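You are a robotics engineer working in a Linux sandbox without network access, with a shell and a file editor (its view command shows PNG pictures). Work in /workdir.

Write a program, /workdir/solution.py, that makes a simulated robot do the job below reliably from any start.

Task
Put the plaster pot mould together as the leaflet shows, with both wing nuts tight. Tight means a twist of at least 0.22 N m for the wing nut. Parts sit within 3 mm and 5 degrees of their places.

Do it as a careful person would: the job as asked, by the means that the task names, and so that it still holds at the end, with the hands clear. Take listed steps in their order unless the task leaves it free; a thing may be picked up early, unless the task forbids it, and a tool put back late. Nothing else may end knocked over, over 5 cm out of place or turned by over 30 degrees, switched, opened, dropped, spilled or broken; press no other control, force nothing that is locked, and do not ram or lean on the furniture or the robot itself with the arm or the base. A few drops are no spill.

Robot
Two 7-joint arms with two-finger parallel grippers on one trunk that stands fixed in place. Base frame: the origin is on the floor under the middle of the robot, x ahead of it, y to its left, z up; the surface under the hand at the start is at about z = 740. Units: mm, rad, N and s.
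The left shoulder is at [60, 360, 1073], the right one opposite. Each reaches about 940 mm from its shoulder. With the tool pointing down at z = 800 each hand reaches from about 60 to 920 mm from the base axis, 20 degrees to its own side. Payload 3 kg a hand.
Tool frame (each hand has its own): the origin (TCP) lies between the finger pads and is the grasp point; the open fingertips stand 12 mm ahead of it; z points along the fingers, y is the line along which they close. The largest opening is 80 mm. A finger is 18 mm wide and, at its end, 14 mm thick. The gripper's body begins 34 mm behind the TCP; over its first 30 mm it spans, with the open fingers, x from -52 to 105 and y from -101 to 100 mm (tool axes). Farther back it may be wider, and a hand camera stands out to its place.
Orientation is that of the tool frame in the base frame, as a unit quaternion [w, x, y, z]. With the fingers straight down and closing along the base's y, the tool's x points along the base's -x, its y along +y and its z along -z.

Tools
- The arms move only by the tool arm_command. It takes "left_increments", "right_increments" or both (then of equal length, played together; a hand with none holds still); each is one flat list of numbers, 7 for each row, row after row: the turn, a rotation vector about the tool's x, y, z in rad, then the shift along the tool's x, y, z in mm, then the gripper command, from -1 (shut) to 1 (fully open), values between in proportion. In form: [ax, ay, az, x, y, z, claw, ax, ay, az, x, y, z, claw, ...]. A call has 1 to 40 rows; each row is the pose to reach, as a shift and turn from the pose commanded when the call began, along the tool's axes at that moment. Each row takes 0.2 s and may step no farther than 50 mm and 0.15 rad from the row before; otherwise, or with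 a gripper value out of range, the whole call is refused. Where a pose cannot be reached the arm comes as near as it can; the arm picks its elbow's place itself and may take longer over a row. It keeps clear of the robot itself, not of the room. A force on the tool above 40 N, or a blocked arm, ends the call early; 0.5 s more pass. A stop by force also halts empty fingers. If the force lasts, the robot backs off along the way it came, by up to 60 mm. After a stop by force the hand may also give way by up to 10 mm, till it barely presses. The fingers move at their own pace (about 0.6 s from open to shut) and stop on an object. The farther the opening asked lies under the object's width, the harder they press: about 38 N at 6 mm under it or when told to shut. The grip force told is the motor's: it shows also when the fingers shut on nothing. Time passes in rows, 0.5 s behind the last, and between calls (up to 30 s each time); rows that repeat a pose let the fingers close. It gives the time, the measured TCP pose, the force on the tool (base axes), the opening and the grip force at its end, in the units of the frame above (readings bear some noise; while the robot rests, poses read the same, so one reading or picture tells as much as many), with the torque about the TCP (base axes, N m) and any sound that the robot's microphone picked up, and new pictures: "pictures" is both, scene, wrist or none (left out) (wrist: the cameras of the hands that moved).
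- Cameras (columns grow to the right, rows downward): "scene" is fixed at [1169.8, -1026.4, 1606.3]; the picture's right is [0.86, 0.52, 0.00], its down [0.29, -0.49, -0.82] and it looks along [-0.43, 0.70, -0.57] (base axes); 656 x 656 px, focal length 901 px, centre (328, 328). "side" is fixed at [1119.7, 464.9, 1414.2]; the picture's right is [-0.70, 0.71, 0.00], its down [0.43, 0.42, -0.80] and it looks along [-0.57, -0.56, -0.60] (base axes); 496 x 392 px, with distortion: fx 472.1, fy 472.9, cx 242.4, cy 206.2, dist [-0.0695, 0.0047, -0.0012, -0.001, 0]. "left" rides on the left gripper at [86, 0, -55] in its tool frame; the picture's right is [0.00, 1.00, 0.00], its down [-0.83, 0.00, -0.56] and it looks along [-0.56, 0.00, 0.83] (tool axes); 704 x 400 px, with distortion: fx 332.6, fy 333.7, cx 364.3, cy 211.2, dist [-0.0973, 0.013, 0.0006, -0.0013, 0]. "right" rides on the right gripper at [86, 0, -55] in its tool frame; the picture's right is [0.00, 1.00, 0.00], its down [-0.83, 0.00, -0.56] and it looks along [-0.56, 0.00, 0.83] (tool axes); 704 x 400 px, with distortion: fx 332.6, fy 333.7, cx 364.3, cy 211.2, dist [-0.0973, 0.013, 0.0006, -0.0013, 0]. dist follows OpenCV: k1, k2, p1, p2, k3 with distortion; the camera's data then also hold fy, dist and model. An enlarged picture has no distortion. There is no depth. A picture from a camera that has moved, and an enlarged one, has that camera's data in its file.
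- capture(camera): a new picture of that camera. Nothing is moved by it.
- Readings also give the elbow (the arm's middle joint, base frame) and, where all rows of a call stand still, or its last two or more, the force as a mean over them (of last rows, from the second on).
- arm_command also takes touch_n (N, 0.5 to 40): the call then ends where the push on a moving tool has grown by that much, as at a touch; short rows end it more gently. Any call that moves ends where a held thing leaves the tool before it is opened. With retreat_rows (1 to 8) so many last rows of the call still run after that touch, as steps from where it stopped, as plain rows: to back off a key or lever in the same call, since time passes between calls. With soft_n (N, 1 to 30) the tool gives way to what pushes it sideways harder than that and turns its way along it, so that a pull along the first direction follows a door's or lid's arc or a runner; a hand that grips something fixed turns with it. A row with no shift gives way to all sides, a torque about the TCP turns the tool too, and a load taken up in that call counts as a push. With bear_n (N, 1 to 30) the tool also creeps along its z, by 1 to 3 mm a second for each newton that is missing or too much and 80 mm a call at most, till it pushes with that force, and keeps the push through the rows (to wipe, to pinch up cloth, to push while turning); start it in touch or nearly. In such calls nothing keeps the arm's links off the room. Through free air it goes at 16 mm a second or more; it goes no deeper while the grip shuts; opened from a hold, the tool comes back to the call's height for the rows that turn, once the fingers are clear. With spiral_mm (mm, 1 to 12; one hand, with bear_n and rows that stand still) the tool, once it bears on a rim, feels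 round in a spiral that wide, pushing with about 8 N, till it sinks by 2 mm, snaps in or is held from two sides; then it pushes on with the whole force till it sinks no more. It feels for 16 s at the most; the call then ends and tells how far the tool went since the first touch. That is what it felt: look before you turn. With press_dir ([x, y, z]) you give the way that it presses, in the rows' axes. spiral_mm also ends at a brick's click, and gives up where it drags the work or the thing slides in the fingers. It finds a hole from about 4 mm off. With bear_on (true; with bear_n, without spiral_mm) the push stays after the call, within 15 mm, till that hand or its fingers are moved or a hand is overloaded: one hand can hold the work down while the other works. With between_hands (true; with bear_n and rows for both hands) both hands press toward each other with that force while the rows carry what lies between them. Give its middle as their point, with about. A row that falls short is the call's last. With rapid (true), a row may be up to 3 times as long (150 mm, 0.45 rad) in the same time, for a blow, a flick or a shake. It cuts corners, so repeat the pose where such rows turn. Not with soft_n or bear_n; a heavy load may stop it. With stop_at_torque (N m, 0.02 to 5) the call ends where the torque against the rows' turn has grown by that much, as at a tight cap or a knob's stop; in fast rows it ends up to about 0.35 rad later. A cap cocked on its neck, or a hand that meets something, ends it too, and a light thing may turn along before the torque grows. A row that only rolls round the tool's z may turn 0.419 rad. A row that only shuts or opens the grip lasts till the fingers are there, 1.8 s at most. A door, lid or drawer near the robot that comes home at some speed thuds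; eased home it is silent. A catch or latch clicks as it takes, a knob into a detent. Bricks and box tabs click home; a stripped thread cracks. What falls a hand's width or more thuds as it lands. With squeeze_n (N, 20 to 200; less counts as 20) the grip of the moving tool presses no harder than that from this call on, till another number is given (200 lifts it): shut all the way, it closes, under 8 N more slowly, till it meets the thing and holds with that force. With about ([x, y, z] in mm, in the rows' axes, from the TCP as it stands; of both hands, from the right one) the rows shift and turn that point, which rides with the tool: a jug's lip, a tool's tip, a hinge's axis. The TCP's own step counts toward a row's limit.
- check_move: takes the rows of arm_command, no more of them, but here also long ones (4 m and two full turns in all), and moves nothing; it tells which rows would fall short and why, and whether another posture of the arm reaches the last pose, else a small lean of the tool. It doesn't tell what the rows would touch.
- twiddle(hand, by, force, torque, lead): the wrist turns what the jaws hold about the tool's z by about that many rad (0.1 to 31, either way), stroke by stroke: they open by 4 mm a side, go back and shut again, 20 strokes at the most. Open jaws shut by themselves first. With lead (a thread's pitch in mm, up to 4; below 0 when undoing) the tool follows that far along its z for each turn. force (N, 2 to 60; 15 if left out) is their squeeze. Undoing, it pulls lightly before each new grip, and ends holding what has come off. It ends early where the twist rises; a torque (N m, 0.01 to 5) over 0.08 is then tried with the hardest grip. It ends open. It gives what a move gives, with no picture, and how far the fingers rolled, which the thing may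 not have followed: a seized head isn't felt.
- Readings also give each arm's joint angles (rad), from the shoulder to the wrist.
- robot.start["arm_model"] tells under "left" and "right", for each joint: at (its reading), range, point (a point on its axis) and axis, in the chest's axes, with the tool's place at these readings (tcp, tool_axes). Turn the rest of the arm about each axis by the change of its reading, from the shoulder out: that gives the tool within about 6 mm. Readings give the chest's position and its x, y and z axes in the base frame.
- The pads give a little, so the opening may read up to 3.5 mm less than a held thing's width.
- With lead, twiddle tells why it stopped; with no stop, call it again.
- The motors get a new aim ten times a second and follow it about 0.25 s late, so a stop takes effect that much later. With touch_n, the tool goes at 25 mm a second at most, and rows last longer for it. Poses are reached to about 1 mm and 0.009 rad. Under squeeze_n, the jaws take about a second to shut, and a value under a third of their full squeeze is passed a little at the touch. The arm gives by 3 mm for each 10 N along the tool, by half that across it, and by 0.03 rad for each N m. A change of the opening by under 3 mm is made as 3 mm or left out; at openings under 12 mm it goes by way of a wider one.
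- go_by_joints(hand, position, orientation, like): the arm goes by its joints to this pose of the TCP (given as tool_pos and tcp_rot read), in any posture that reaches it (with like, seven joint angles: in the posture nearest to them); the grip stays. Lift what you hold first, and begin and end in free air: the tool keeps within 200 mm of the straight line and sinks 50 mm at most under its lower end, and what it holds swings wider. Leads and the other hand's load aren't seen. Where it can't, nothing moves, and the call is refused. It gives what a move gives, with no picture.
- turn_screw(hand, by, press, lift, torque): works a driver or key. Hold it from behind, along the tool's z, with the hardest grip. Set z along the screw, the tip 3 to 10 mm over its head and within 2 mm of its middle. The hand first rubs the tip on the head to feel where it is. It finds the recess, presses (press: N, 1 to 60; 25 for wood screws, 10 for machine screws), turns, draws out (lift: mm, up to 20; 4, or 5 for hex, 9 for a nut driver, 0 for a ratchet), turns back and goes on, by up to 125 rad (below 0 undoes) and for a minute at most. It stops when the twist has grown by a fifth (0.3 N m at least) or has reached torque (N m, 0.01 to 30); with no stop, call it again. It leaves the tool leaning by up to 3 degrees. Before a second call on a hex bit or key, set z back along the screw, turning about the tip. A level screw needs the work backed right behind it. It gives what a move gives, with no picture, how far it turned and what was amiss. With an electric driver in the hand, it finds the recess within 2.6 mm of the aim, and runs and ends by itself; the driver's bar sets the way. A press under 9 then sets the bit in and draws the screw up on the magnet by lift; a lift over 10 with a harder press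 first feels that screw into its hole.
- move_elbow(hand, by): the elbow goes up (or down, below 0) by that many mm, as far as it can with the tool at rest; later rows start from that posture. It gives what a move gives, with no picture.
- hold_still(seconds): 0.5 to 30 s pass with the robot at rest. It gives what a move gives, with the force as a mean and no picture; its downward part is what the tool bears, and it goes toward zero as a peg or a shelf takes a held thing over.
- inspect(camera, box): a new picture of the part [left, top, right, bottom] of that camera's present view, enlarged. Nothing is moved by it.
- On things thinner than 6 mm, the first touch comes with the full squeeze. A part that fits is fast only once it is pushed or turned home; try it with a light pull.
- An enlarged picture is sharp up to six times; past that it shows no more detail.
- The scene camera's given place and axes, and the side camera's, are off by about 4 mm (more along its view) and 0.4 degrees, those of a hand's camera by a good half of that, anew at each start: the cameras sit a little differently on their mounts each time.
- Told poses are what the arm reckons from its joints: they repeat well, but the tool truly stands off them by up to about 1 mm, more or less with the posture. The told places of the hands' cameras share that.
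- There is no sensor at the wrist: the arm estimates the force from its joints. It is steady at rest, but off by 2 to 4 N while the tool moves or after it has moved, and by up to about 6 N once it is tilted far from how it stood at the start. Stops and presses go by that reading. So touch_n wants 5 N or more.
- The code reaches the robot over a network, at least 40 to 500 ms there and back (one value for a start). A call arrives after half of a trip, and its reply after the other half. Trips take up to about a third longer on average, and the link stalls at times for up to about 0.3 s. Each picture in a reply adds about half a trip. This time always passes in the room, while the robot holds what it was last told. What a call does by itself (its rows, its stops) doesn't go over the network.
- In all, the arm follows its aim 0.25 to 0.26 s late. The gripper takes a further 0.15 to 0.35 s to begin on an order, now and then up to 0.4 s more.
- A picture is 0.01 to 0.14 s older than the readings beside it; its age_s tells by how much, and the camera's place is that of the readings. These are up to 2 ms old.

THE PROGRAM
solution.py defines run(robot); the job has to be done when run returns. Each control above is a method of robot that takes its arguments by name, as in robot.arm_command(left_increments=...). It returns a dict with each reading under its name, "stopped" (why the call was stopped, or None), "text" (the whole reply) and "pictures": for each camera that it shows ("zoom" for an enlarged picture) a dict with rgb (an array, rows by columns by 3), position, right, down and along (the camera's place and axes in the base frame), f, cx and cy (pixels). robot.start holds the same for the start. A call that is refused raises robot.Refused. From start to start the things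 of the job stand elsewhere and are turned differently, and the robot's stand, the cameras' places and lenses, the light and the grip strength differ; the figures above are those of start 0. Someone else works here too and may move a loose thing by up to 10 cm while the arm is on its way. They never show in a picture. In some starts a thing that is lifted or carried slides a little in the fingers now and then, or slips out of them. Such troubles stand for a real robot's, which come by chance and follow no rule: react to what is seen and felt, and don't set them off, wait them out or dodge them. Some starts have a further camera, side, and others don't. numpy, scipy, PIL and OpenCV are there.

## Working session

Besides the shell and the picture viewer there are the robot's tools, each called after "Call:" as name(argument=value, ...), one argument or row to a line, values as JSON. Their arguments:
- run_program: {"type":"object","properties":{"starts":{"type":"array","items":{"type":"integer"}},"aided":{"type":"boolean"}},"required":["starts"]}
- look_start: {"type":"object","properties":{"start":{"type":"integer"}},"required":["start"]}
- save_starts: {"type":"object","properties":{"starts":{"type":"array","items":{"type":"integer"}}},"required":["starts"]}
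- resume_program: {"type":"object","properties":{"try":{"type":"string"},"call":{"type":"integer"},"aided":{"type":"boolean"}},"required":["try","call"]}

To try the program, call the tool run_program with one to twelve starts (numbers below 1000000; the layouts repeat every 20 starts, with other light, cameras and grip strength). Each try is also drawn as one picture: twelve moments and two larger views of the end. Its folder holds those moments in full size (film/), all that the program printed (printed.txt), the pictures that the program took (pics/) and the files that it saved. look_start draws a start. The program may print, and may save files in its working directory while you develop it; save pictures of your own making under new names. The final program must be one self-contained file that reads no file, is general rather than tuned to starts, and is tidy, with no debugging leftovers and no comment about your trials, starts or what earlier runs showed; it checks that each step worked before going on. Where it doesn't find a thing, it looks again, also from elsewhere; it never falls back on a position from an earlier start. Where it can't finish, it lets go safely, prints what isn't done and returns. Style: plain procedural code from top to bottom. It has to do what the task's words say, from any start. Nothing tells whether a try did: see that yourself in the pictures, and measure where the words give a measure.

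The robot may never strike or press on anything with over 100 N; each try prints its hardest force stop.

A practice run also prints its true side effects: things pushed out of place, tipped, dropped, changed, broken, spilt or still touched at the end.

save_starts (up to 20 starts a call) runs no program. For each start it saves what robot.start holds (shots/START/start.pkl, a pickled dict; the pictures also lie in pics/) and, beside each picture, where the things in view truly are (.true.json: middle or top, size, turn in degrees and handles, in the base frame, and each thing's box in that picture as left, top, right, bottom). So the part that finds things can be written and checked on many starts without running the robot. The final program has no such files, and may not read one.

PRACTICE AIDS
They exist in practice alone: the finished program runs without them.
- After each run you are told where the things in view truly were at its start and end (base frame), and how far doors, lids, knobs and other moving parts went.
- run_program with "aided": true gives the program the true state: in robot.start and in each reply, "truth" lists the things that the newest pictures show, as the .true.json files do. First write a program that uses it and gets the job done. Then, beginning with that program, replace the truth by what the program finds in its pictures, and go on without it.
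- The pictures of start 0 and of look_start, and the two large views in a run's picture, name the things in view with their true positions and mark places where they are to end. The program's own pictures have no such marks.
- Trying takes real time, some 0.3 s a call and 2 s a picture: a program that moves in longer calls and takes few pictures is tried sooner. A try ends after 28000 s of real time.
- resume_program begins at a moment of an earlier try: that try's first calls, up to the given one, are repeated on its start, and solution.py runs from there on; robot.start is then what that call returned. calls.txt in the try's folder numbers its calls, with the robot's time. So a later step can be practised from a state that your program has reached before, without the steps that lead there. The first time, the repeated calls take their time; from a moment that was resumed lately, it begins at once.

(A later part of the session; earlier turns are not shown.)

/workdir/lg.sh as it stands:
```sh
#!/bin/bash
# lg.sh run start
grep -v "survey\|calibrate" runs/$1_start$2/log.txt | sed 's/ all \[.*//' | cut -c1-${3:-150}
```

```bash
cd /workdir; ./lg.sh 036 27 170 | grep -n "TRUE\|tighten\|checkpoint\|>>>" | tail -75
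```

```text
311:299 t1074 tighten p [741.8 56.9 853.8] F [ 1.8 -2.1 1.4] Tz 0.21 gap 22.3 turned 4.19 spun -0.0
315:303 t1078 tighten p [741.9 56.9 853.8] F [ 0. -2.5 1.2] Tz 0.34 gap 22.3 turned 4.29 spun -0.0
319:307 t1082 tighten p [742. 57. 853.8] F [ 0.5 -1.5 1.2] Tz 0.24 gap 22.6 turned 4.38 spun -0.01
323:311 t1086 tighten p [742.1 57. 853.8] F [-3.2 -2.3 2.7] Tz 0.36 gap 22.9 turned 4.47 spun -0.01
327:315 t1090 tighten p [742.2 57. 853.7] F [ 1.2 0.3 -0.4] Tz 0.51 gap 23.6 turned 4.55 spun -0.01
335:323 t1121 tighten p [592.8 113.4 855.4] F [-0.2 -0.4 1.5] Tz -0.14 gap 24.0 turned -0.0 spun 0.0
339:327 t1125 tighten p [592.8 113.4 855.4] F [-0.4 -0.8 1.3] Tz -0.03 gap 24.4 turned 0.03 spun -0.0
343:331 t1128 tighten p [592.8 113.4 855.4] F [-0.4 -0.6 2.2] Tz -0.07 gap 24.4 turned 0.14 spun 0.0
347:335 t1133 tighten p [592.8 113.4 855.4] F [-0.6 -1. 1. ] Tz 0.07 gap 24.4 turned 0.38 spun 0.0
351:339 t1138 tighten p [592.8 113.5 855.4] F [-0.6 -0.8 0.6] Tz -0.04 gap 25.2 turned 0.68 spun 0.0
355:343 t1143 tighten p [592.5 113.6 855.1] F [-1.1 -0.8 1.3] Tz -0.01 gap 24.3 turned 0.91 spun 0.0
359:347 t1148 tighten p [592.7 113.6 855.2] F [-0.8 -0.5 1.2] Tz -0.04 gap 23.8 turned 1.17 spun 0.01
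363:351 t1153 tighten p [592.7 113.5 855.3] F [-0.5 -0.7 1.8] Tz 0.02 gap 23.6 turned 1.47 spun 0.0
367:355 t1158 tighten p [592.5 113.4 855.4] F [-0.6 0. 1.4] Tz 0.05 gap 24.4 turned 1.77 spun 0.01
371:359 t1163 tighten p [592.6 113.6 854.8] F [-0.2 -1. 1.3] Tz -0.10 gap 24.4 turned 2.02 spun 0.01
375:363 t1167 tighten p [592. 113.7 854.8] F [-2.2 0.3 1.3] Tz 0.14 gap 22.3 turned 2.25 spun 0.01
379:367 t1171 tighten p [592. 113.8 854.8] F [-4. -0.3 1.5] Tz 0.28 gap 22.2 turned 2.34 spun 0.01
383:371 t1175 tighten p [591.9 113.9 854.8] F [-3.8 0.7 0.1] Tz 0.40 gap 22.3 turned 2.44 spun 0.01
393:381 t1207 tighten p [742.5 56.9 853.7] F [ 1.1 -1.7 0.6] Tz 0.07 gap 24.1 turned -0.0 spun -0.0
395:   TRUE t1211 base (673.0, 98.0, 794.0, 0) rel [ 0.4 12.6 55.2]
396:   TRUE t1211 foot (672.0, 98.0, 774.0, 0) rel [-0.5 12.3 35.2]
397:   TRUE t1211 pin-1 (651.0, 115.0, 792.0, 25) rel [-26.3  20.4  53.3]
398:   TRUE t1211 side-1 (665.0, 85.0, 808.0, 0) rel [-2.3 -2.5 69.2]
399:   TRUE t1211 pin+1 (693.0, 86.0, 785.0, 0) rel [23.4  8.7 46.2]
400:   TRUE t1211 side+1 (680.0, 111.0, 808.0, 0) rel [ 2.2 27.2 69.3]
401:   TRUE t1211 plate (673.0, 98.0, 834.0, 0) rel [ 0.4 12.5 95.2]
402:   TRUE t1211 nut-1 (604.0, 138.0, 851.0, 0) rel [-78.4  24.6 112.3]
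405:385 t1211 tighten p [742.5 55.9 853.9] F [ 1.8 -1. 0.4] Tz 0.05 gap 23.8 turned 0.0 spun 0.17
413:393 t1243 tighten p [603.5 138.9 854.7] F [ 0.2 -0.4 1.3] Tz -0.01 gap 24.3 turned 0.16 spun -0.0
417:397 t1248 tighten p [603.5 139.2 855. ] F [-2.9 1.2 0.6] Tz 0.35 gap 23.6 turned 0.33 spun 0.0
421:401 t1252 tighten p [603.7 139.6 854.9] F [-2.4 1.6 1.3] Tz 0.35 gap 23.7 turned 0.42 spun 0.0
423:   TRUE t1256 base (672.0, 95.0, 794.0, 0) rel [ 0.6 -4.  54. ]
424:   TRUE t1256 foot (672.0, 95.0, 774.0, 0) rel [ 0.6 -3.9 34. ]
425:   TRUE t1256 pin-1 (652.0, 113.0, 792.0, 25) rel [-25.9   1.1  52. ]
426:   TRUE t1256 side-1 (664.0, 83.0, 808.0, 0) rel [ -0.1 -18.5  68. ]
427:   TRUE t1256 pin+1 (692.0, 82.0, 785.0, 0) rel [24.4 -4.7 45. ]
428:   TRUE t1256 side+1 (680.0, 107.0, 808.0, 0) rel [ 1.2 10.3 68.1]
429:   TRUE t1256 plate (673.0, 95.0, 834.0, 0) rel [ 1.4 -3.7 94. ]
430:   TRUE t1256 nut+1 (739.0, 50.0, 851.0, 0) rel [ 81.2  -8.2 111. ]
433:405 t1256 tighten p [604.7 139.1 855. ] F [-0.3 2.9 0.4] Tz 0.38 gap 23.8 turned 0.49 spun 0.04
435:   TRUE t1260 base (670.0, 89.0, 794.0, 0) rel [ 1.  -7.1 53.9]
436:   TRUE t1260 foot (670.0, 90.0, 774.0, 0) rel [ 0.5 -6.2 33.9]
437:   TRUE t1260 pin-1 (651.0, 109.0, 792.0, 25) rel [-25.8  -0.8  52. ]
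438:   TRUE t1260 side-1 (661.0, 78.0, 808.0, 0) rel [ -0.5 -21.3  67.9]
439:   TRUE t1260 pin+1 (689.0, 75.0, 785.0, 0) rel [24.6 -8.3 44.9]
440:   TRUE t1260 side+1 (679.0, 101.0, 808.0, 0) rel [ 1.9  7.8 68. ]
441:   TRUE t1260 plate (671.0, 90.0, 834.0, 0) rel [ 1.3 -5.9 93.9]
442:   TRUE t1260 nut+1 (734.0, 41.0, 851.0, 0) rel [ 80.9 -12.3 110.9]
445:409 t1260 tighten p [604.8 138.6 855.1] F [ 1.8 2.3 -1. ] Tz 0.27 gap 23.6 turned 0.53 spun 0.11
453:417 t1292 tighten p [734. 40.8 853.8] F [ 0.9 -1.3 0.7] Tz 0.14 gap 24.1 turned -0.0 spun -0.0
455:   TRUE t1296 base (678.0, 102.0, 794.0, 0) rel [-1.6 13.8 55.1]
456:   TRUE t1296 foot (678.0, 102.0, 774.0, 0) rel [-1.6 13.9 35.1]
457:   TRUE t1296 pin-1 (662.0, 124.0, 792.0, 25) rel [-27.7  21.5  53.1]
458:   TRUE t1296 side-1 (667.0, 92.0, 808.0, 0) rel [-4.2 -0.8 69.1]
459:   TRUE t1296 pin+1 (694.0, 85.0, 785.0, 0) rel [21.4 10.1 46.1]
460:   TRUE t1296 side+1 (688.0, 112.0, 808.0, 0) rel [ 0.2 27.8 69.1]
461:   TRUE t1296 plate (678.0, 102.0, 834.0, 0) rel [-1.6 13.7 95.1]
462:   TRUE t1296 nut-1 (623.0, 159.0, 851.0, 0) rel [-80.   25.3 112.1]
465:421 t1296 tighten p [734.5 41.9 853.7] F [1.4 1.5 0.3] Tz 0.09 gap 24.0 turned -0.0 spun 0.15
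473:429 t1329 tighten p [623.1 159.9 854.6] F [ 0.7 -1.4 1.2] Tz 0.07 gap 24.3 turned -0.0 spun 0.0
477:433 t1333 tighten p [623.1 160.3 854.7] F [ 0.8 -1. 1.2] Tz 0.04 gap 24.1 turned 0.06 spun 0.01
479:   TRUE t1337 base (664.0, 91.0, 794.0, 0) rel [ -1.  -18.2  53.9]
480:   TRUE t1337 foot (664.0, 91.0, 774.0, 0) rel [ -1.  -18.3  33.9]
481:   TRUE t1337 pin-1 (653.0, 117.0, 792.0, 25) rel [-27.5  -8.5  51.9]
482:   TRUE t1337 side-1 (651.0, 84.0, 808.0, 0) rel [ -4.8 -32.4  68. ]
483:   TRUE t1337 pin+1 (676.0, 71.0, 785.0, 0) rel [ 21.8 -23.2  44.9]
484:   TRUE t1337 side-1 (676.0, 99.0, 808.0, 0) rel [ 1.3 -3.9 67.9]
485:   TRUE t1337 plate (664.0, 91.0, 834.0, 0) rel [ -1.  -18.1  93.9]
486:   TRUE t1337 nut+1 (704.0, 22.0, 851.0, 0) rel [ 76.7 -36.  111. ]
489:437 t1337 tighten p [622.7 160.1 854.6] F [-0.7 -1. 0.5] Tz 0.04 gap 24.3 turned 0.07 spun 0.22
490:438 t1344 checkpoint check_mould calls 614
491:   TRUE t1348 side-1 (651.0, 84.0, 808.0, 0) rel [ -0.2 -15.7  67.8]
492:   TRUE t1348 side+1 (676.0, 99.0, 808.0, 0) rel [-0.4 13.4 67.9]
505:>>> A pin has left its place.
508:>>> Not done: putting on a pin.
```

```bash
cd /workdir; for s in 28 30 38 39 36 34 25; do echo == $s; grep "tighten p\|tighten_both\|>>>" runs/036_start$s/log.txt | awk '{ if ($0 ~ /tighten p/) { n=split($0,a," "); printf "%s:Tz%s/t%s/s%s ", $2, a[n-6], a[n-2], a[n] } else print "\n" $0 }' | cut -c1-1500; echo; done
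```

```text
== 28

193 t753 checkpoint tighten_both calls 355
t766:Tz0.03/t0.02/s-0.0 t769:Tz0.04/t0.08/s-0.0 t773:Tz-0.01/t0.25/s-0.0 t776:Tz-0.01/t0.5/s0.0 t780:Tz0.09/t0.75/s0.0 t784:Tz-0.01/t1.0/s0.0 t788:Tz0.01/t1.25/s0.0 t791:Tz0.10/t1.49/s0.0 t795:Tz0.13/t1.75/s0.0 t798:Tz0.16/t1.84/s-0.0 t809:Tz0.16/t1.9/s-0.0 t812:Tz0.05/t2.0/s-0.0 t816:Tz0.01/t2.42/s-0.01 t822:Tz-0.02/t2.71/s0.0 t826:Tz0.02/t2.87/s0.01 t829:Tz0.27/t2.91/s0.06 t860:Tz0.14/t-0.0/s0.0 t862:Tz0.06/t0.03/s0.0 t866:Tz-0.03/t0.15/s0.0 t869:Tz-0.01/t0.39/s0.01 t873:Tz0.01/t0.64/s0.01 t877:Tz-0.04/t0.88/s0.01 t881:Tz0.12/t1.12/s0.01 t884:Tz-0.05/t1.58/s0.02 t889:Tz0.05/t1.83/s0.01 t893:Tz-0.09/t2.08/s0.01 t897:Tz0.06/t2.32/s0.01 t901:Tz-0.02/t2.57/s0.01 t905:Tz0.00/t2.81/s0.01 t908:Tz0.22/t3.06/s0.01 t912:Tz0.06/t3.16/s0.02 t915:Tz0.30/t3.41/s0.01 t918:Tz0.31/t3.51/s0.01 t921:Tz0.19/t3.6/s0.01 t924:Tz0.43/t3.66/s0.01 t956:Tz0.07/t-0.0/s0.18 t986:Tz0.05/t-0.01/s-0.0 t989:Tz-0.31/t-0.0/s0.2 
>>> The mould is put together and both wing nuts are tight.

== 30

>>> Trying again: the nut is no longer where it was.

197 t823 checkpoint tighten_both calls 372
t841:Tz0.05/t0.07/s-0.0 t845:Tz-0.04/t0.3/s0.0 t849:Tz-0.23/t0.54/s0.0 t853:Tz-0.27/t0.82/s0.0 t857:Tz-0.18/t1.01/s0.0 t860:Tz-0.02/t1.27/s0.0 t865:Tz-0.09/t1.56/s0.0 t869:Tz-0.14/t1.8/s-0.0 t874:Tz0.00/t2.01/s-0.0 t879:Tz-0.22/t2.35/s0.01 t882:Tz-0.11/t2.48/s0.05 t911:Tz-0.01/t-0.0/s0.0 t914:Tz-0.01/t0.04/s-0.0 t917:Tz-0.05/t0.16/s-0.0 t921:Tz-0.20/t0.4/s0.0 t925:Tz-0.04/t0.65/s0.0 t928:Tz0.07/t0.9/s0.0 t932:Tz-0.01/t1.15/s0.0 t936:Tz0.00/t1.4/s0.0 t940:Tz0.02/t1.64/s0.0 t944:Tz0.04/t1.89/s0.0 t948:Tz0.08/t2.14/s0.0 t952:Tz0.14/t2.39/s0.01 t955:Tz0.13/t2.49/s0.01 t958:Tz0.11/t2.59/s0.01 t961:Tz0.04/t2.83/s0.01 t974:Tz0.10/t3.03/s0.0 t978:Tz0.06/t3.33/s0.0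 t982:Tz-0.05/t3.57/s0.01 t986:Tz0.18/t3.82/s0.01 t990:Tz-0.04/t3.95/s0.01 t994:Tz-0.15/t4.2/s0.01 t999:Tz-0.01/t4.46/s0.01 t1003:Tz0.14/t4.69/s0.01 t1007:Tz0.05/t4.79/s0.01 t1010:Tz0.08/t5.02/s0.01 t1014:Tz0.19/t5.27/s0.01 t1017:Tz0.20/t5.37/s0.01 t1021:Tz0.22/t5.47/s0.01 t1024:Tz0.19/t5.56/s0.01 t1027:Tz0.50/t5.55/s0.07 
>>> Trying again: the mould is no longer where it was.

371 t1043 checkpoint tighten_both calls 520
t1092:Tz-0.10/t-0.01/s0.0 t1096:Tz-0.17/t-0.0/s0.18 t1123:Tz0.07/t-0.04/s-0.0 t1127:Tz0.01/t-0.02/s0.24 t1154:Tz-0.12/t-0.0/s0.0 t1158:Tz-0.01/t0.0/s0.21 
>>> The mould is put together and both wing nuts are tight.

== 38

>>> Trying again: the pin slipped out of the fingers.

187 t745 checkpoint tighten_both calls 342
t758:Tz-0.08/t0.0/s-0.0 t761:Tz-0.15/t0.05/s-0.0 t764:Tz-0.07/t0.19/s0.0 t768:Tz-0.20/t0.45/s0.0 t772:Tz-0.17/t0.68/s-0.0 t776:Tz-0.11/t0.93/s0.0 t780:Tz-0.28/t1.17/s0.0 t784:Tz-0.20/t1.42/s-0.0 t788:Tz-0.09/t1.67/s-0.0 t792:Tz-0.10/t1.99/s-0.0 t797:Tz-0.10/t2.24/s-0.0 t810:Tz0.20/t2.47/s-0.01 t814:Tz0.20/t2.57/s-0.0 t817:Tz0.37/t2.65/s-0.01 t820:Tz0.40/t2.74/s-0.01 t844:Tz-0.07/t-0.0/s0.0 t847:Tz-0.09/t0.03/s0.0 t851:Tz-0.02/t0.15/s0.0 t855:Tz-0.21/t0.39/s-0.0 t859:Tz-0.21/t0.63/s0.0 t862:Tz-0.16/t0.89/s0.0 t866:Tz-0.11/t1.16/s-0.0 t870:Tz0.03/t1.4/s0.0 t874:Tz-0.12/t1.64/s-0.0 t878:Tz-0.05/t1.89/s0.0 t882:Tz0.08/t2.17/s0.0 t886:Tz-0.03/t2.43/s0.01 t890:Tz0.10/t2.7/s0.01 t894:Tz0.20/t2.96/s0.01 t897:Tz0.10/t3.06/s0.01 t902:Tz0.12/t3.09/s0.2 t924:Tz-0.10/t-0.01/s0.0 t927:Tz-0.14/t-0.01/s0.2 t951:Tz-0.14/t-0.01/s0.0 t955:Tz0.48/t-0.01/s0.0 
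>>> The mould is put together and both wing nuts are tight.

== 39

183 t617 checkpoint tighten_both calls 320
t634:Tz0.06/t0.0/s-0.0 t636:Tz0.06/t0.04/s-0.0 t639:Tz0.01/t0.17/s-0.0 t642:Tz0.03/t0.42/s-0.0 t645:Tz-0.02/t0.67/s-0.0 t648:Tz-0.06/t0.92/s-0.0 t651:Tz0.02/t1.17/s-0.0 t654:Tz0.02/t1.42/s-0.0 t657:Tz0.03/t1.67/s-0.0 t660:Tz0.07/t1.92/s-0.0 t664:Tz-0.01/t2.16/s-0.0 t666:Tz0.07/t2.41/s-0.0 t670:Tz-0.01/t2.67/s-0.0 t673:Tz0.03/t2.92/s-0.0 t676:Tz-0.03/t3.17/s-0.0 t679:Tz-0.02/t3.41/s-0.0 t682:Tz-0.06/t3.66/s-0.0 t685:Tz0.06/t3.9/s-0.0 t697:Tz-0.06/t4.22/s-0.0 t701:Tz-0.08/t4.47/s-0.0 t705:Tz0.39/t4.67/s0.0 t724:Tz0.03/t0.01/s0.0 t727:Tz-0.02/t0.05/s0.0 t729:Tz0.00/t0.19/s0.0 t732:Tz0.03/t0.44/s0.0 t736:Tz0.05/t0.69/s0.0 t739:Tz-0.02/t0.94/s0.01 t742:Tz0.05/t1.18/s0.01 t746:Tz0.10/t1.43/s0.01 t750:Tz-0.02/t1.67/s0.0 t753:Tz0.15/t1.91/s0.01 t755:Tz0.03/t2.01/s0.01 t758:Tz0.16/t2.25/s0.01 t761:Tz0.10/t2.42/s0.01 t764:Tz0.19/t2.67/s0.01 t767:Tz0.22/t2.77/s0.01 t770:Tz0.13/t2.87/s0.01 t772:Tz0.18/t2.97/s0.01 t774:Tz0.20/t3.07/s0.01 t777:Tz0.49/t3.14/s0.01 t796:Tz0.08/t-0.01/s0.01 t799:Tz0.68/t0.0/s0.01 t817:Tz-0.02/t0.0/s-0.0 t820:Tz-0.04/t0.01/s0.14 
>>> The mould is put together and both wing nuts are tight.

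== 36

>>> Trying again: the nut slipped out of the fingers.

>>> Trying again: the nut slipped out of the fingers.

202 t794 checkpoint tighten_both calls 380
t812:Tz-0.06/t0.01/s-0.0 t814:Tz-0.10/t0.05/s-0.0 t817:Tz-0.22/t0.19/s-0.0 t821:Tz-0.18/t0.44/s-0.0 t825:Tz-0.02/t0.69/s-0.0 t828:Tz-0.01/t0.93/s-0.0 t832:Tz-0.01/t1.19/s-0.0 t835:Tz0.00/t1.44/s-0.0 t839:Tz0.00/t1.68/s-0.0 t842:Tz-0.01/t1.93/s-0.0 t846:Tz-0.08/t2.18/s-0.0 t850:Tz-0.12/t2.44/s-0.0 t853:Tz-0.06/t2.68/s-0.0 t857:Tz-0.17/t2.93/s-0.0 t860:Tz-0.21/t3.18/s-0.0 t872:Tz0.05/t3.38/s-0.0 t877:Tz-0.15/t3.72/s-0.0 t881:Tz-0.02/t3.96/s-0.0 t885:Tz0.17/t4.23/s-0.0 t888:Tz-0.12/t4.33/s0.0 t892:Tz0.52/t4.53/s0.01 t911:Tz0.04/t-0.0/s-0.0 t914:Tz-0.15/t0.14/s0.0 t918:Tz-0.11/t0.45/s0.0 t922:Tz-0.06/t0.72/s0.01 t926:Tz-0.05/t1.07/s0.0 t931:Tz-0.08/t1.42/s0.0 t936:Tz-0.07/t1.75/s-0.0 t940:Tz-0.16/t2.05/s-0.0 t944:Tz-0.08/t2.34/s-0.0 
>>> Trying again: a wing nut isn't to be seen on its stud.

334 t962 checkpoint tighten_both calls 495
t988:Tz0.00/t0.0/s0.0 t992:Tz0.52/t0.01/s0.02 t1014:Tz-0.12/t0.06/s0.0 t1018:Tz-0.08/t0.25/s0.0 t1022:Tz0.08/t0.52/s0.01 t1026:Tz-0.11/t0.78/s0.02 t1030:Tz-0.09/t1.04/s0.02 t1035:Tz-0.07/t1.29/s0.02 t1040:Tz-0.12/t1.58/s0.02 t1044:Tz0.02/t1.78/s0.02 t1048:Tz0.28/t2.08/s0.02 t1051:Tz0.48/t2.17/s0.02 t1073:Tz-0.12/t0.0/s0.0 t1076:Tz0.59/t0.01/s0.01 t1099:Tz0.08/t0.0/s-0.0 t1102:Tz0.65/t0.0/s-0.0 
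>>> The mould is put together and both wing nuts are tight.

== 34

188 t749 checkpoint tighten_both calls 339
t764:Tz0.03/t0.01/s-0.0 t767:Tz-0.02/t0.06/s0.0 t770:Tz0.01/t0.21/s0.0 t774:Tz-0.04/t0.45/s0.0 t778:Tz0.12/t0.71/s0.0 t782:Tz-0.07/t0.98/s0.0 t786:Tz0.01/t1.22/s0.0 t790:Tz0.06/t1.46/s0.0 t794:Tz0.00/t1.71/s0.0 t798:Tz0.00/t1.96/s0.0 t802:Tz-0.09/t2.2/s-0.0 t806:Tz0.11/t2.45/s0.0 t810:Tz-0.04/t2.71/s0.0 t814:Tz0.03/t2.95/s-0.0 t819:Tz0.06/t3.2/s-0.0 t832:Tz-0.03/t3.44/s0.0 t836:Tz0.19/t3.68/s0.0 t839:Tz0.30/t3.77/s0.0 t843:Tz-0.01/t3.86/s0.0 t849:Tz-0.04/t4.11/s0.03 t852:Tz-0.09/t4.24/s0.05 t876:Tz0.06/t-0.0/s0.0 t879:Tz0.07/t0.03/s0.0 t882:Tz0.14/t0.14/s0.0 t886:Tz0.08/t0.23/s0.01 t890:Tz0.02/t0.45/s0.01 t894:Tz0.09/t0.71/s0.01 t898:Tz0.10/t0.96/s0.0 t902:Tz0.15/t1.21/s0.0 t905:Tz0.16/t1.31/s0.0 t908:Tz0.01/t1.4/s0.01 t913:Tz0.03/t1.62/s0.01 t916:Tz0.11/t2.06/s0.0 t921:Tz0.24/t2.3/s0.0 t925:Tz0.25/t2.4/s0.0 t928:Tz0.20/t2.51/s0.0 t931:Tz0.22/t2.62/s0.0 t935:Tz0.32/t2.74/s0.0 t938:Tz0.37/t2.84/s0.0 t942:Tz0.33/t2.95/s0.01 t945:Tz0.39/t3.03/s0.0 t967:Tz0.14/t-0.0/s0.0 t971:Tz-0.02/t0.0/s0.11 t995:Tz0.22/t-0.01/s0.0 t998:Tz0.43/t0.0/s0.01 
>>> The mould is put together and both wing nuts are tight.

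== 25

198 t685 checkpoint tighten_both calls 362
t701:Tz0.00/t0.01/s0.0 t703:Tz0.14/t0.06/s0.0 t706:Tz0.10/t0.16/s0.0 t709:Tz0.03/t0.39/s0.0 t712:Tz0.08/t0.65/s0.0 t715:Tz0.00/t0.9/s0.01 t718:Tz0.12/t1.16/s0.01 t721:Tz0.00/t1.39/s0.0 t724:Tz0.13/t1.65/s0.0 t727:Tz-0.03/t1.75/s0.0 t730:Tz0.13/t1.99/s0.0 t732:Tz-0.08/t2.09/s0.0 t736:Tz0.15/t2.32/s0.0 t738:Tz0.03/t2.42/s-0.0 t741:Tz0.18/t2.64/s0.0 t744:Tz0.05/t2.74/s0.0 t755:Tz0.00/t3.08/s0.0 t759:Tz0.09/t3.32/s0.0 t762:Tz0.41/t3.47/s0.0 t781:Tz0.07/t-0.0/s0.0 t783:Tz0.09/t0.03/s0.0 t785:Tz0.18/t0.13/s0.0 t788:Tz0.13/t0.23/s0.0 t790:Tz0.14/t0.34/s0.0 t793:Tz0.18/t0.44/s0.01 t796:Tz0.02/t0.66/s0.01 t800:Tz0.02/t0.94/s0.01 t803:Tz0.03/t1.12/s0.01 t806:Tz-0.01/t1.36/s0.01 t810:Tz0.14/t1.61/s0.01 t812:Tz0.05/t1.71/s0.01 t815:Tz0.08/t1.96/s0.01 t818:Tz0.09/t2.19/s0.01 t822:Tz0.16/t2.44/s0.01 t824:Tz0.13/t2.54/s0.01 t827:Tz0.14/t2.63/s0.01 t829:Tz0.13/t2.73/s0.01 t832:Tz0.29/t2.83/s0.01 t834:Tz0.20/t2.92/s0.01 t837:Tz0.21/t3.02/s0.0 t840:Tz0.38/t3.1/s0.01 t843:Tz0.43/t3.12/s0.17 t864:Tz0.13/t-0.0/s-0.0 t866:Tz0.15/t-0.0/s0.0 t868:Tz0.37/t-0.0/s0.0 t871:Tz0.81/t0.01/s0.01 t891:Tz0.61/t-0.0/s0.01 
>>> The mould is put together and both wing nuts are tight.
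```

```bash
cd /workdir; ./lg.sh 036 27 170 | grep -v TRUE | sed -n '/^37[2-9] /,/^386 /p'; awk -F' ' '{t=substr($2,2)+0; if (t>1196 && t<1218) print}' runs/036_start27/trace.txt | cut -c1-260; echo; awk -F' ' '{t=substr($2,2)+0; if (t>1286 && t<1298 || t>1326 && t<1339) print}' runs/036_start27/trace.txt | cut -c1-260
```

```text
372 t1187 elbow p [ 468.4 -499.9 1089.6] F [-0.6 0.2 1.8] Tz -0.15 gap 80.0 drop 50.0 q [ 0.78 -0.69 -0.96 2.37 -0.58 1.26 0.15]
373 t1189 raised p [ 468.3 -499.4 1089.8] F [-0.7 -0.8 2.4] Tz -0.03 gap 80.0 q [ 0.19 -0.42 -0.47 2.4 -0.21 1.12 -0.16] s None
374 t1194 mould base [667.65 85.85 739.17] yaw -21.4 lean 0.3 q 0.82 by [-0.2 0.06 -1.19]
375 t1194 nut nut [742.16 56.78 839.3 ] yaw 163.4 lean 0.2 q 0.64 n 3 high 0.2 off [-0.25 -0.36] lag -0.0
376 t1198 mould base [667.62 86.11 738.71] yaw -21.4 lean 0.2 q 0.8 by [-0.03 0.26 -0.46]
377 t1198 nut nut [742.15 56.91 838.74] yaw 163.3 lean 0.2 q 0.62 n 3 high 0.08 off [-0.19 -0.4 ] lag -0.0
378 t1206 stroke p [742.5 56.9 853.7] F [ 1.1 -1.6 0.7] Tz 0.07 gap 24.1 turned 0.03 high 0.07 s None e [ 0.17 -0.41]
379 t1207 mould base [668. 86.27 738.8 ] yaw -21.3 lean 0.2 q 0.83 by [0.37 0.16 0.09]
380 t1207 nut nut [742.39 57.17 838.97] yaw 163.6 lean 0.6 q 0.66 n 3 high 0.17 off [-0.23 -0.27] lag 0.04
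381 t1207 tighten p [742.5 56.9 853.7] F [ 1.1 -1.7 0.6] Tz 0.07 gap 24.1 turned -0.0 spun -0.0
382 t1210 stroke p [742.6 57. 853.4] F [ 2.2 -0.6 0.9] Tz -0.02 gap 25.8 turned 0.02 high 0.17 s e commanded pose is now the measured one e [ 0.27 -0.31]
383 t1211 mould base [673.12 98.33 738.67] yaw -30.8 lean 0.2 q 0.81 by [ 5.12 12.06 -0.13]
384 t1211 nut nut [741.73 57.46 838.84] yaw 153.8 lean 0.4 q 0.69 n 3 high 0.16 off [-0.3 -0.24] lag 0.01
385 t1211 tighten p [742.5 55.9 853.9] F [ 1.8 -1. 0.4] Tz 0.05 gap 23.8 turned 0.0 spun 0.17
386 t1230 mould base [673.41 98.27 739.95] yaw -30.8 lean 0.1 q 0.85 by [ 0.3 -0.06 1.28]
539 t1196.2 arm_command left n2  p[742.3  57.3 875.8] q[ 0.54  0.85 -0.18  1.3   0.16  1.   -0.2 ] F[ 1.7 -0.8 -0.5] T[0.15 0.16 0.11] gap55.6  
540 t1198.4 arm_command left n6 {'touch_n': 7.0} p[742.4  57.5 854. ] q[ 0.54  0.89 -0.18  1.3   0.16  0.97 -0.2 ] F[1.2 0.5 0.4] T[0.08 0.13 0.16] gap55.6  
542 t1202.0 arm_command left n7  p[742.4  57.4 853.8] q[ 0.54  0.89 -0.17  1.3   0.16  0.97 -0.21] F[1.  1.1 0.7] T[-0.15  0.15  0.03] gap23.6  
543 t1205.5 arm_command left n12 {'stop_at_torque': 0.76} p[742.5  56.9 853.7] q[ 0.47  0.88 -0.07  1.3   0.06  0.96 -0.71] F[ 1.1 -1.6  0.7] T[0.08 0.32 0.07] gap24.1  
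544 t1206.9 hold_still left n0 {'seconds': 0.5} p[742.5  56.9 853.7] q[ 0.47  0.88 -0.07  1.3   0.06  0.96 -0.7 ] F[ 1.1 -1.7  0.6] T[0.07 0.32 0.07] gap24.1  
546 t1209.9 arm_command left n1 {'stop_at_torque': 0.76} p[742.6  57.  853.4] q[ 0.46  0.88 -0.06  1.3   0.06  0.96 -0.72] F[ 2.2 -0.6  0.9] T[ 0.19  0.36 -0.02] gap25.8 stopped in row 1 (left hand): the torque grew by the amount asked; the commanded pose is n
547 t1211.4 hold_still left n0 {'seconds': 0.5} p[742.5  55.9 853.9] q[ 0.46  0.88 -0.06  1.3   0.06  0.96 -0.73] F[ 1.8 -1.   0.4] T[0.24 0.31 0.05] gap23.8  
549 t1214.1 arm_command left n4  p[742.6  56.3 853.1] q[ 0.5   0.88 -0.11  1.3   0.11  0.96 -0.45] F[ 2.2 -0.2  0.4] T[0.08 0.24 0.04] gap23.8  
550 t1215.8 arm_command left n2  p[742.5  56.2 853.2] q[ 0.5   0.88 -0.11  1.3   0.11  0.96 -0.45] F[ 2.2 -0.1  0.5] T[0.06 0.23 0.06] gap55.8  
551 t1217.6 arm_command left n4  p[742.5  56.6 883.5] q[ 0.5   0.83 -0.11  1.3   0.1   1.01 -0.45] F[ 2.3 -0.3 -0.2] T[0.11 0.03 0.14] gap55.8  

584 t1287.0 arm_command left n7  p[734.2  41.4 853.9] q[ 0.51  0.88 -0.09  1.3   0.09  0.97 -0.44] F[ 1.5 -0.5  1.3] T[ 0.01  0.32 -0.04] gap23.8  
585 t1290.4 arm_command left n12 {'stop_at_torque': 0.76} p[734.   40.7 853.8] q[ 0.44  0.88  0.01  1.3  -0.01  0.97 -0.93] F[ 1.  -1.   0.7] T[0.08 0.21 0.15] gap24.3  
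586 t1291.9 hold_still left n0 {'seconds': 0.5} p[734.   40.8 853.8] q[ 0.44  0.88  0.01  1.3  -0.01  0.97 -0.93] F[ 0.9 -1.3  0.7] T[0.1  0.23 0.14] gap24.1  
588 t1294.8 arm_command left n1 {'stop_at_torque': 0.76} p[734.5  40.5 853.8] q[ 0.43  0.88  0.01  1.3  -0.01  0.97 -0.96] F[ 1.3 -4.2  0.8] T[-0.09  0.46  0.66] gap24.6  
589 t1296.2 hold_still left n0 {'seconds': 0.5} p[734.5  41.9 853.7] q[ 0.43  0.88  0.01  1.3  -0.02  0.97 -0.97] F[1.4 1.5 0.3] T[-0.13  0.26  0.09] gap24.0  
603 t1327.5 arm_command right n12 {'stop_at_torque': 0.76} p[623.1 159.8 854.6] q[ 0.9   0.97 -0.24  1.15  0.23  1.04 -1.32] F[ 0.6 -0.4  1. ] T[-0.08  0.14  0.07] gap24.3  
604 t1329.0 hold_still right n0 {'seconds': 0.5} p[623.1 159.9 854.6] q[ 0.9   0.97 -0.24  1.15  0.23  1.04 -1.32] F[ 0.7 -1.4  1.2] T[-0.08  0.12  0.07] gap24.3  
606 t1331.7 arm_command right n1 {'stop_at_torque': 0.76} p[623.7 159.5 854.7] q[ 0.9   0.98 -0.24  1.14  0.23  1.05 -1.3 ] F[ 3.  -0.8  0.4] T[0.01 0.16 0.74] gap21.0  
607 t1333.2 hold_still right n0 {'seconds': 0.5} p[623.1 160.3 854.7] q[ 0.9   0.98 -0.25  1.14  0.24  1.05 -1.28] F[ 0.8 -1.   1.2] T[0.05 0.18 0.04] gap24.1  
609 t1335.9 arm_command right n4 {'stop_at_torque': 0.76} p[623.4 160.2 854.6] q[ 0.91  0.98 -0.26  1.14  0.24  1.05 -1.19] F[-0.3 -1.2  0.1] T[-0.07  0.06  0.37] gap23.8 stopped in row 4 (right hand): the torque grew by the amount asked; the commanded pose is
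610 t1337.4 hold_still right n0 {'seconds': 0.5} p[622.7 160.1 854.6] q[ 0.91  0.98 -0.26  1.15  0.24  1.05 -1.18] F[-0.7 -1.   0.5] T[ 0.03 -0.01  0.04] gap24.3  
```

```bash
cd /workdir; cat exp_pop.py; for r in 027 028 029 030; do echo == $r; cut -c1-220 runs/${r}_start8/printed.txt | head -24; done
```

```text
def tr(r):
    return ' '.join('%s%s/%d'%(NAMES[t['name']][0],tuple(int(c) for c in t['centre']),t['yaw']) for t in r.get('truth') or [] if NAMES.get(t['name']) in('base','nut') and t['centre'][2]>780)
def curve(nut,steps,**o):
    hand=nut['hand']; reach_nut(nut); see_nut(hand,nut); regrip(hand,nut); out=open('curve.txt','a'); out.write('nut high %.2f %s\n'%(height_of(nut),o))
    cell['robot'].inspect(camera='scene',box=[0,0,656,656])
    y0=yaw_of(tool_pose(hand)@DOWN); sl=slack_of(hand,nut); a=0
    for k,d in enumerate(steps):
        t=aim_of(hand)@turn(Z*d); a+=d
        s=play(hand,rolled(aim_of(hand),d,.05)+[t]*4,**o); r=dict(cell['readings']); h=call('hold_still',seconds=1.0)
        out.write('%.2f %.2f T %.2f %.2f F%s g%.1f %s %s\n'%(a-sl,wrapped(y0-yaw_of(tool_pose(hand)@DOWN))-sl,r[hand+'_wrist_torque'][2],h[hand+'_wrist_torque'][2],force_on(hand),opening_of(hand),tr(h),(s or '')[:30])); out.flush()
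        b=[t for t in h.get('truth') or [] if t['name']=='mould base']
        if k==0: b0=b[0]['yaw']; open('keys.txt','w').write(h['text']+'\n'+r['text'])
        if abs(b[0]['yaw']-b0)>4 or h[hand+'_wrist_torque'][2]>.8: break
    note_on_stud(nut,shift(nut['pose'][:3,3])@turn(Z*(yaw_of(tool_pose(hand)@DOWN)+SLACK))); see_nut(hand,nut)
    draw_off(hand,WINGS_FREE)
def run(robot):
    xload(robot,'/workdir/runs/026_start8/state096.pkl')
    for nut in things_of('nut'): persist(screw_on,nut)
    checkpoint(run,())
    a,b=things_of('nut')
    curve(b,[.1,.1,.2]+[.3]*9); curve(a,[.1,.1,.2]+[.2]*14); curve(b,[.1,.1,.2]+[.1]*20); curve(a,[.1,.1,.2]+[.1]*20)
== 027
== 028
Traceback (most recent call last):
  File "solution.py", line 1952, in run
    advance(nut); hand=nut['hand']
                       ~~~^^^^^^^^
KeyError: 'hand'
== 029
Traceback (most recent call last):
  File "solution.py", line 1944, in run
    curve(b,[.1,.1,.2]+[.3]*9); curve(a,[.1,.1,.2]+[.2]*14); curve(b,[.1,.1,.2]+[.1]*20); curve(a,[.1,.1,.2]+[.1]*20)
                                ~~~~~^^^^^^^^^^^^^^^^^^^^^^
  File "solution.py", line 1937, in curve
    note_on_stud(nut,shift(nut['pose'][:3,3])@turn(Z*(yaw_of(tool_pose(hand)@DOWN)+SLACK))); see_nut(hand,nut)
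                                                                                             ~~~~~~~^^^^^^^^^^
  File "solution.py", line 1540, in see_nut
    raise Setback("the mould is no longer where it was")
<run_path>.Setback: the mould is no longer where it was
== 030
```

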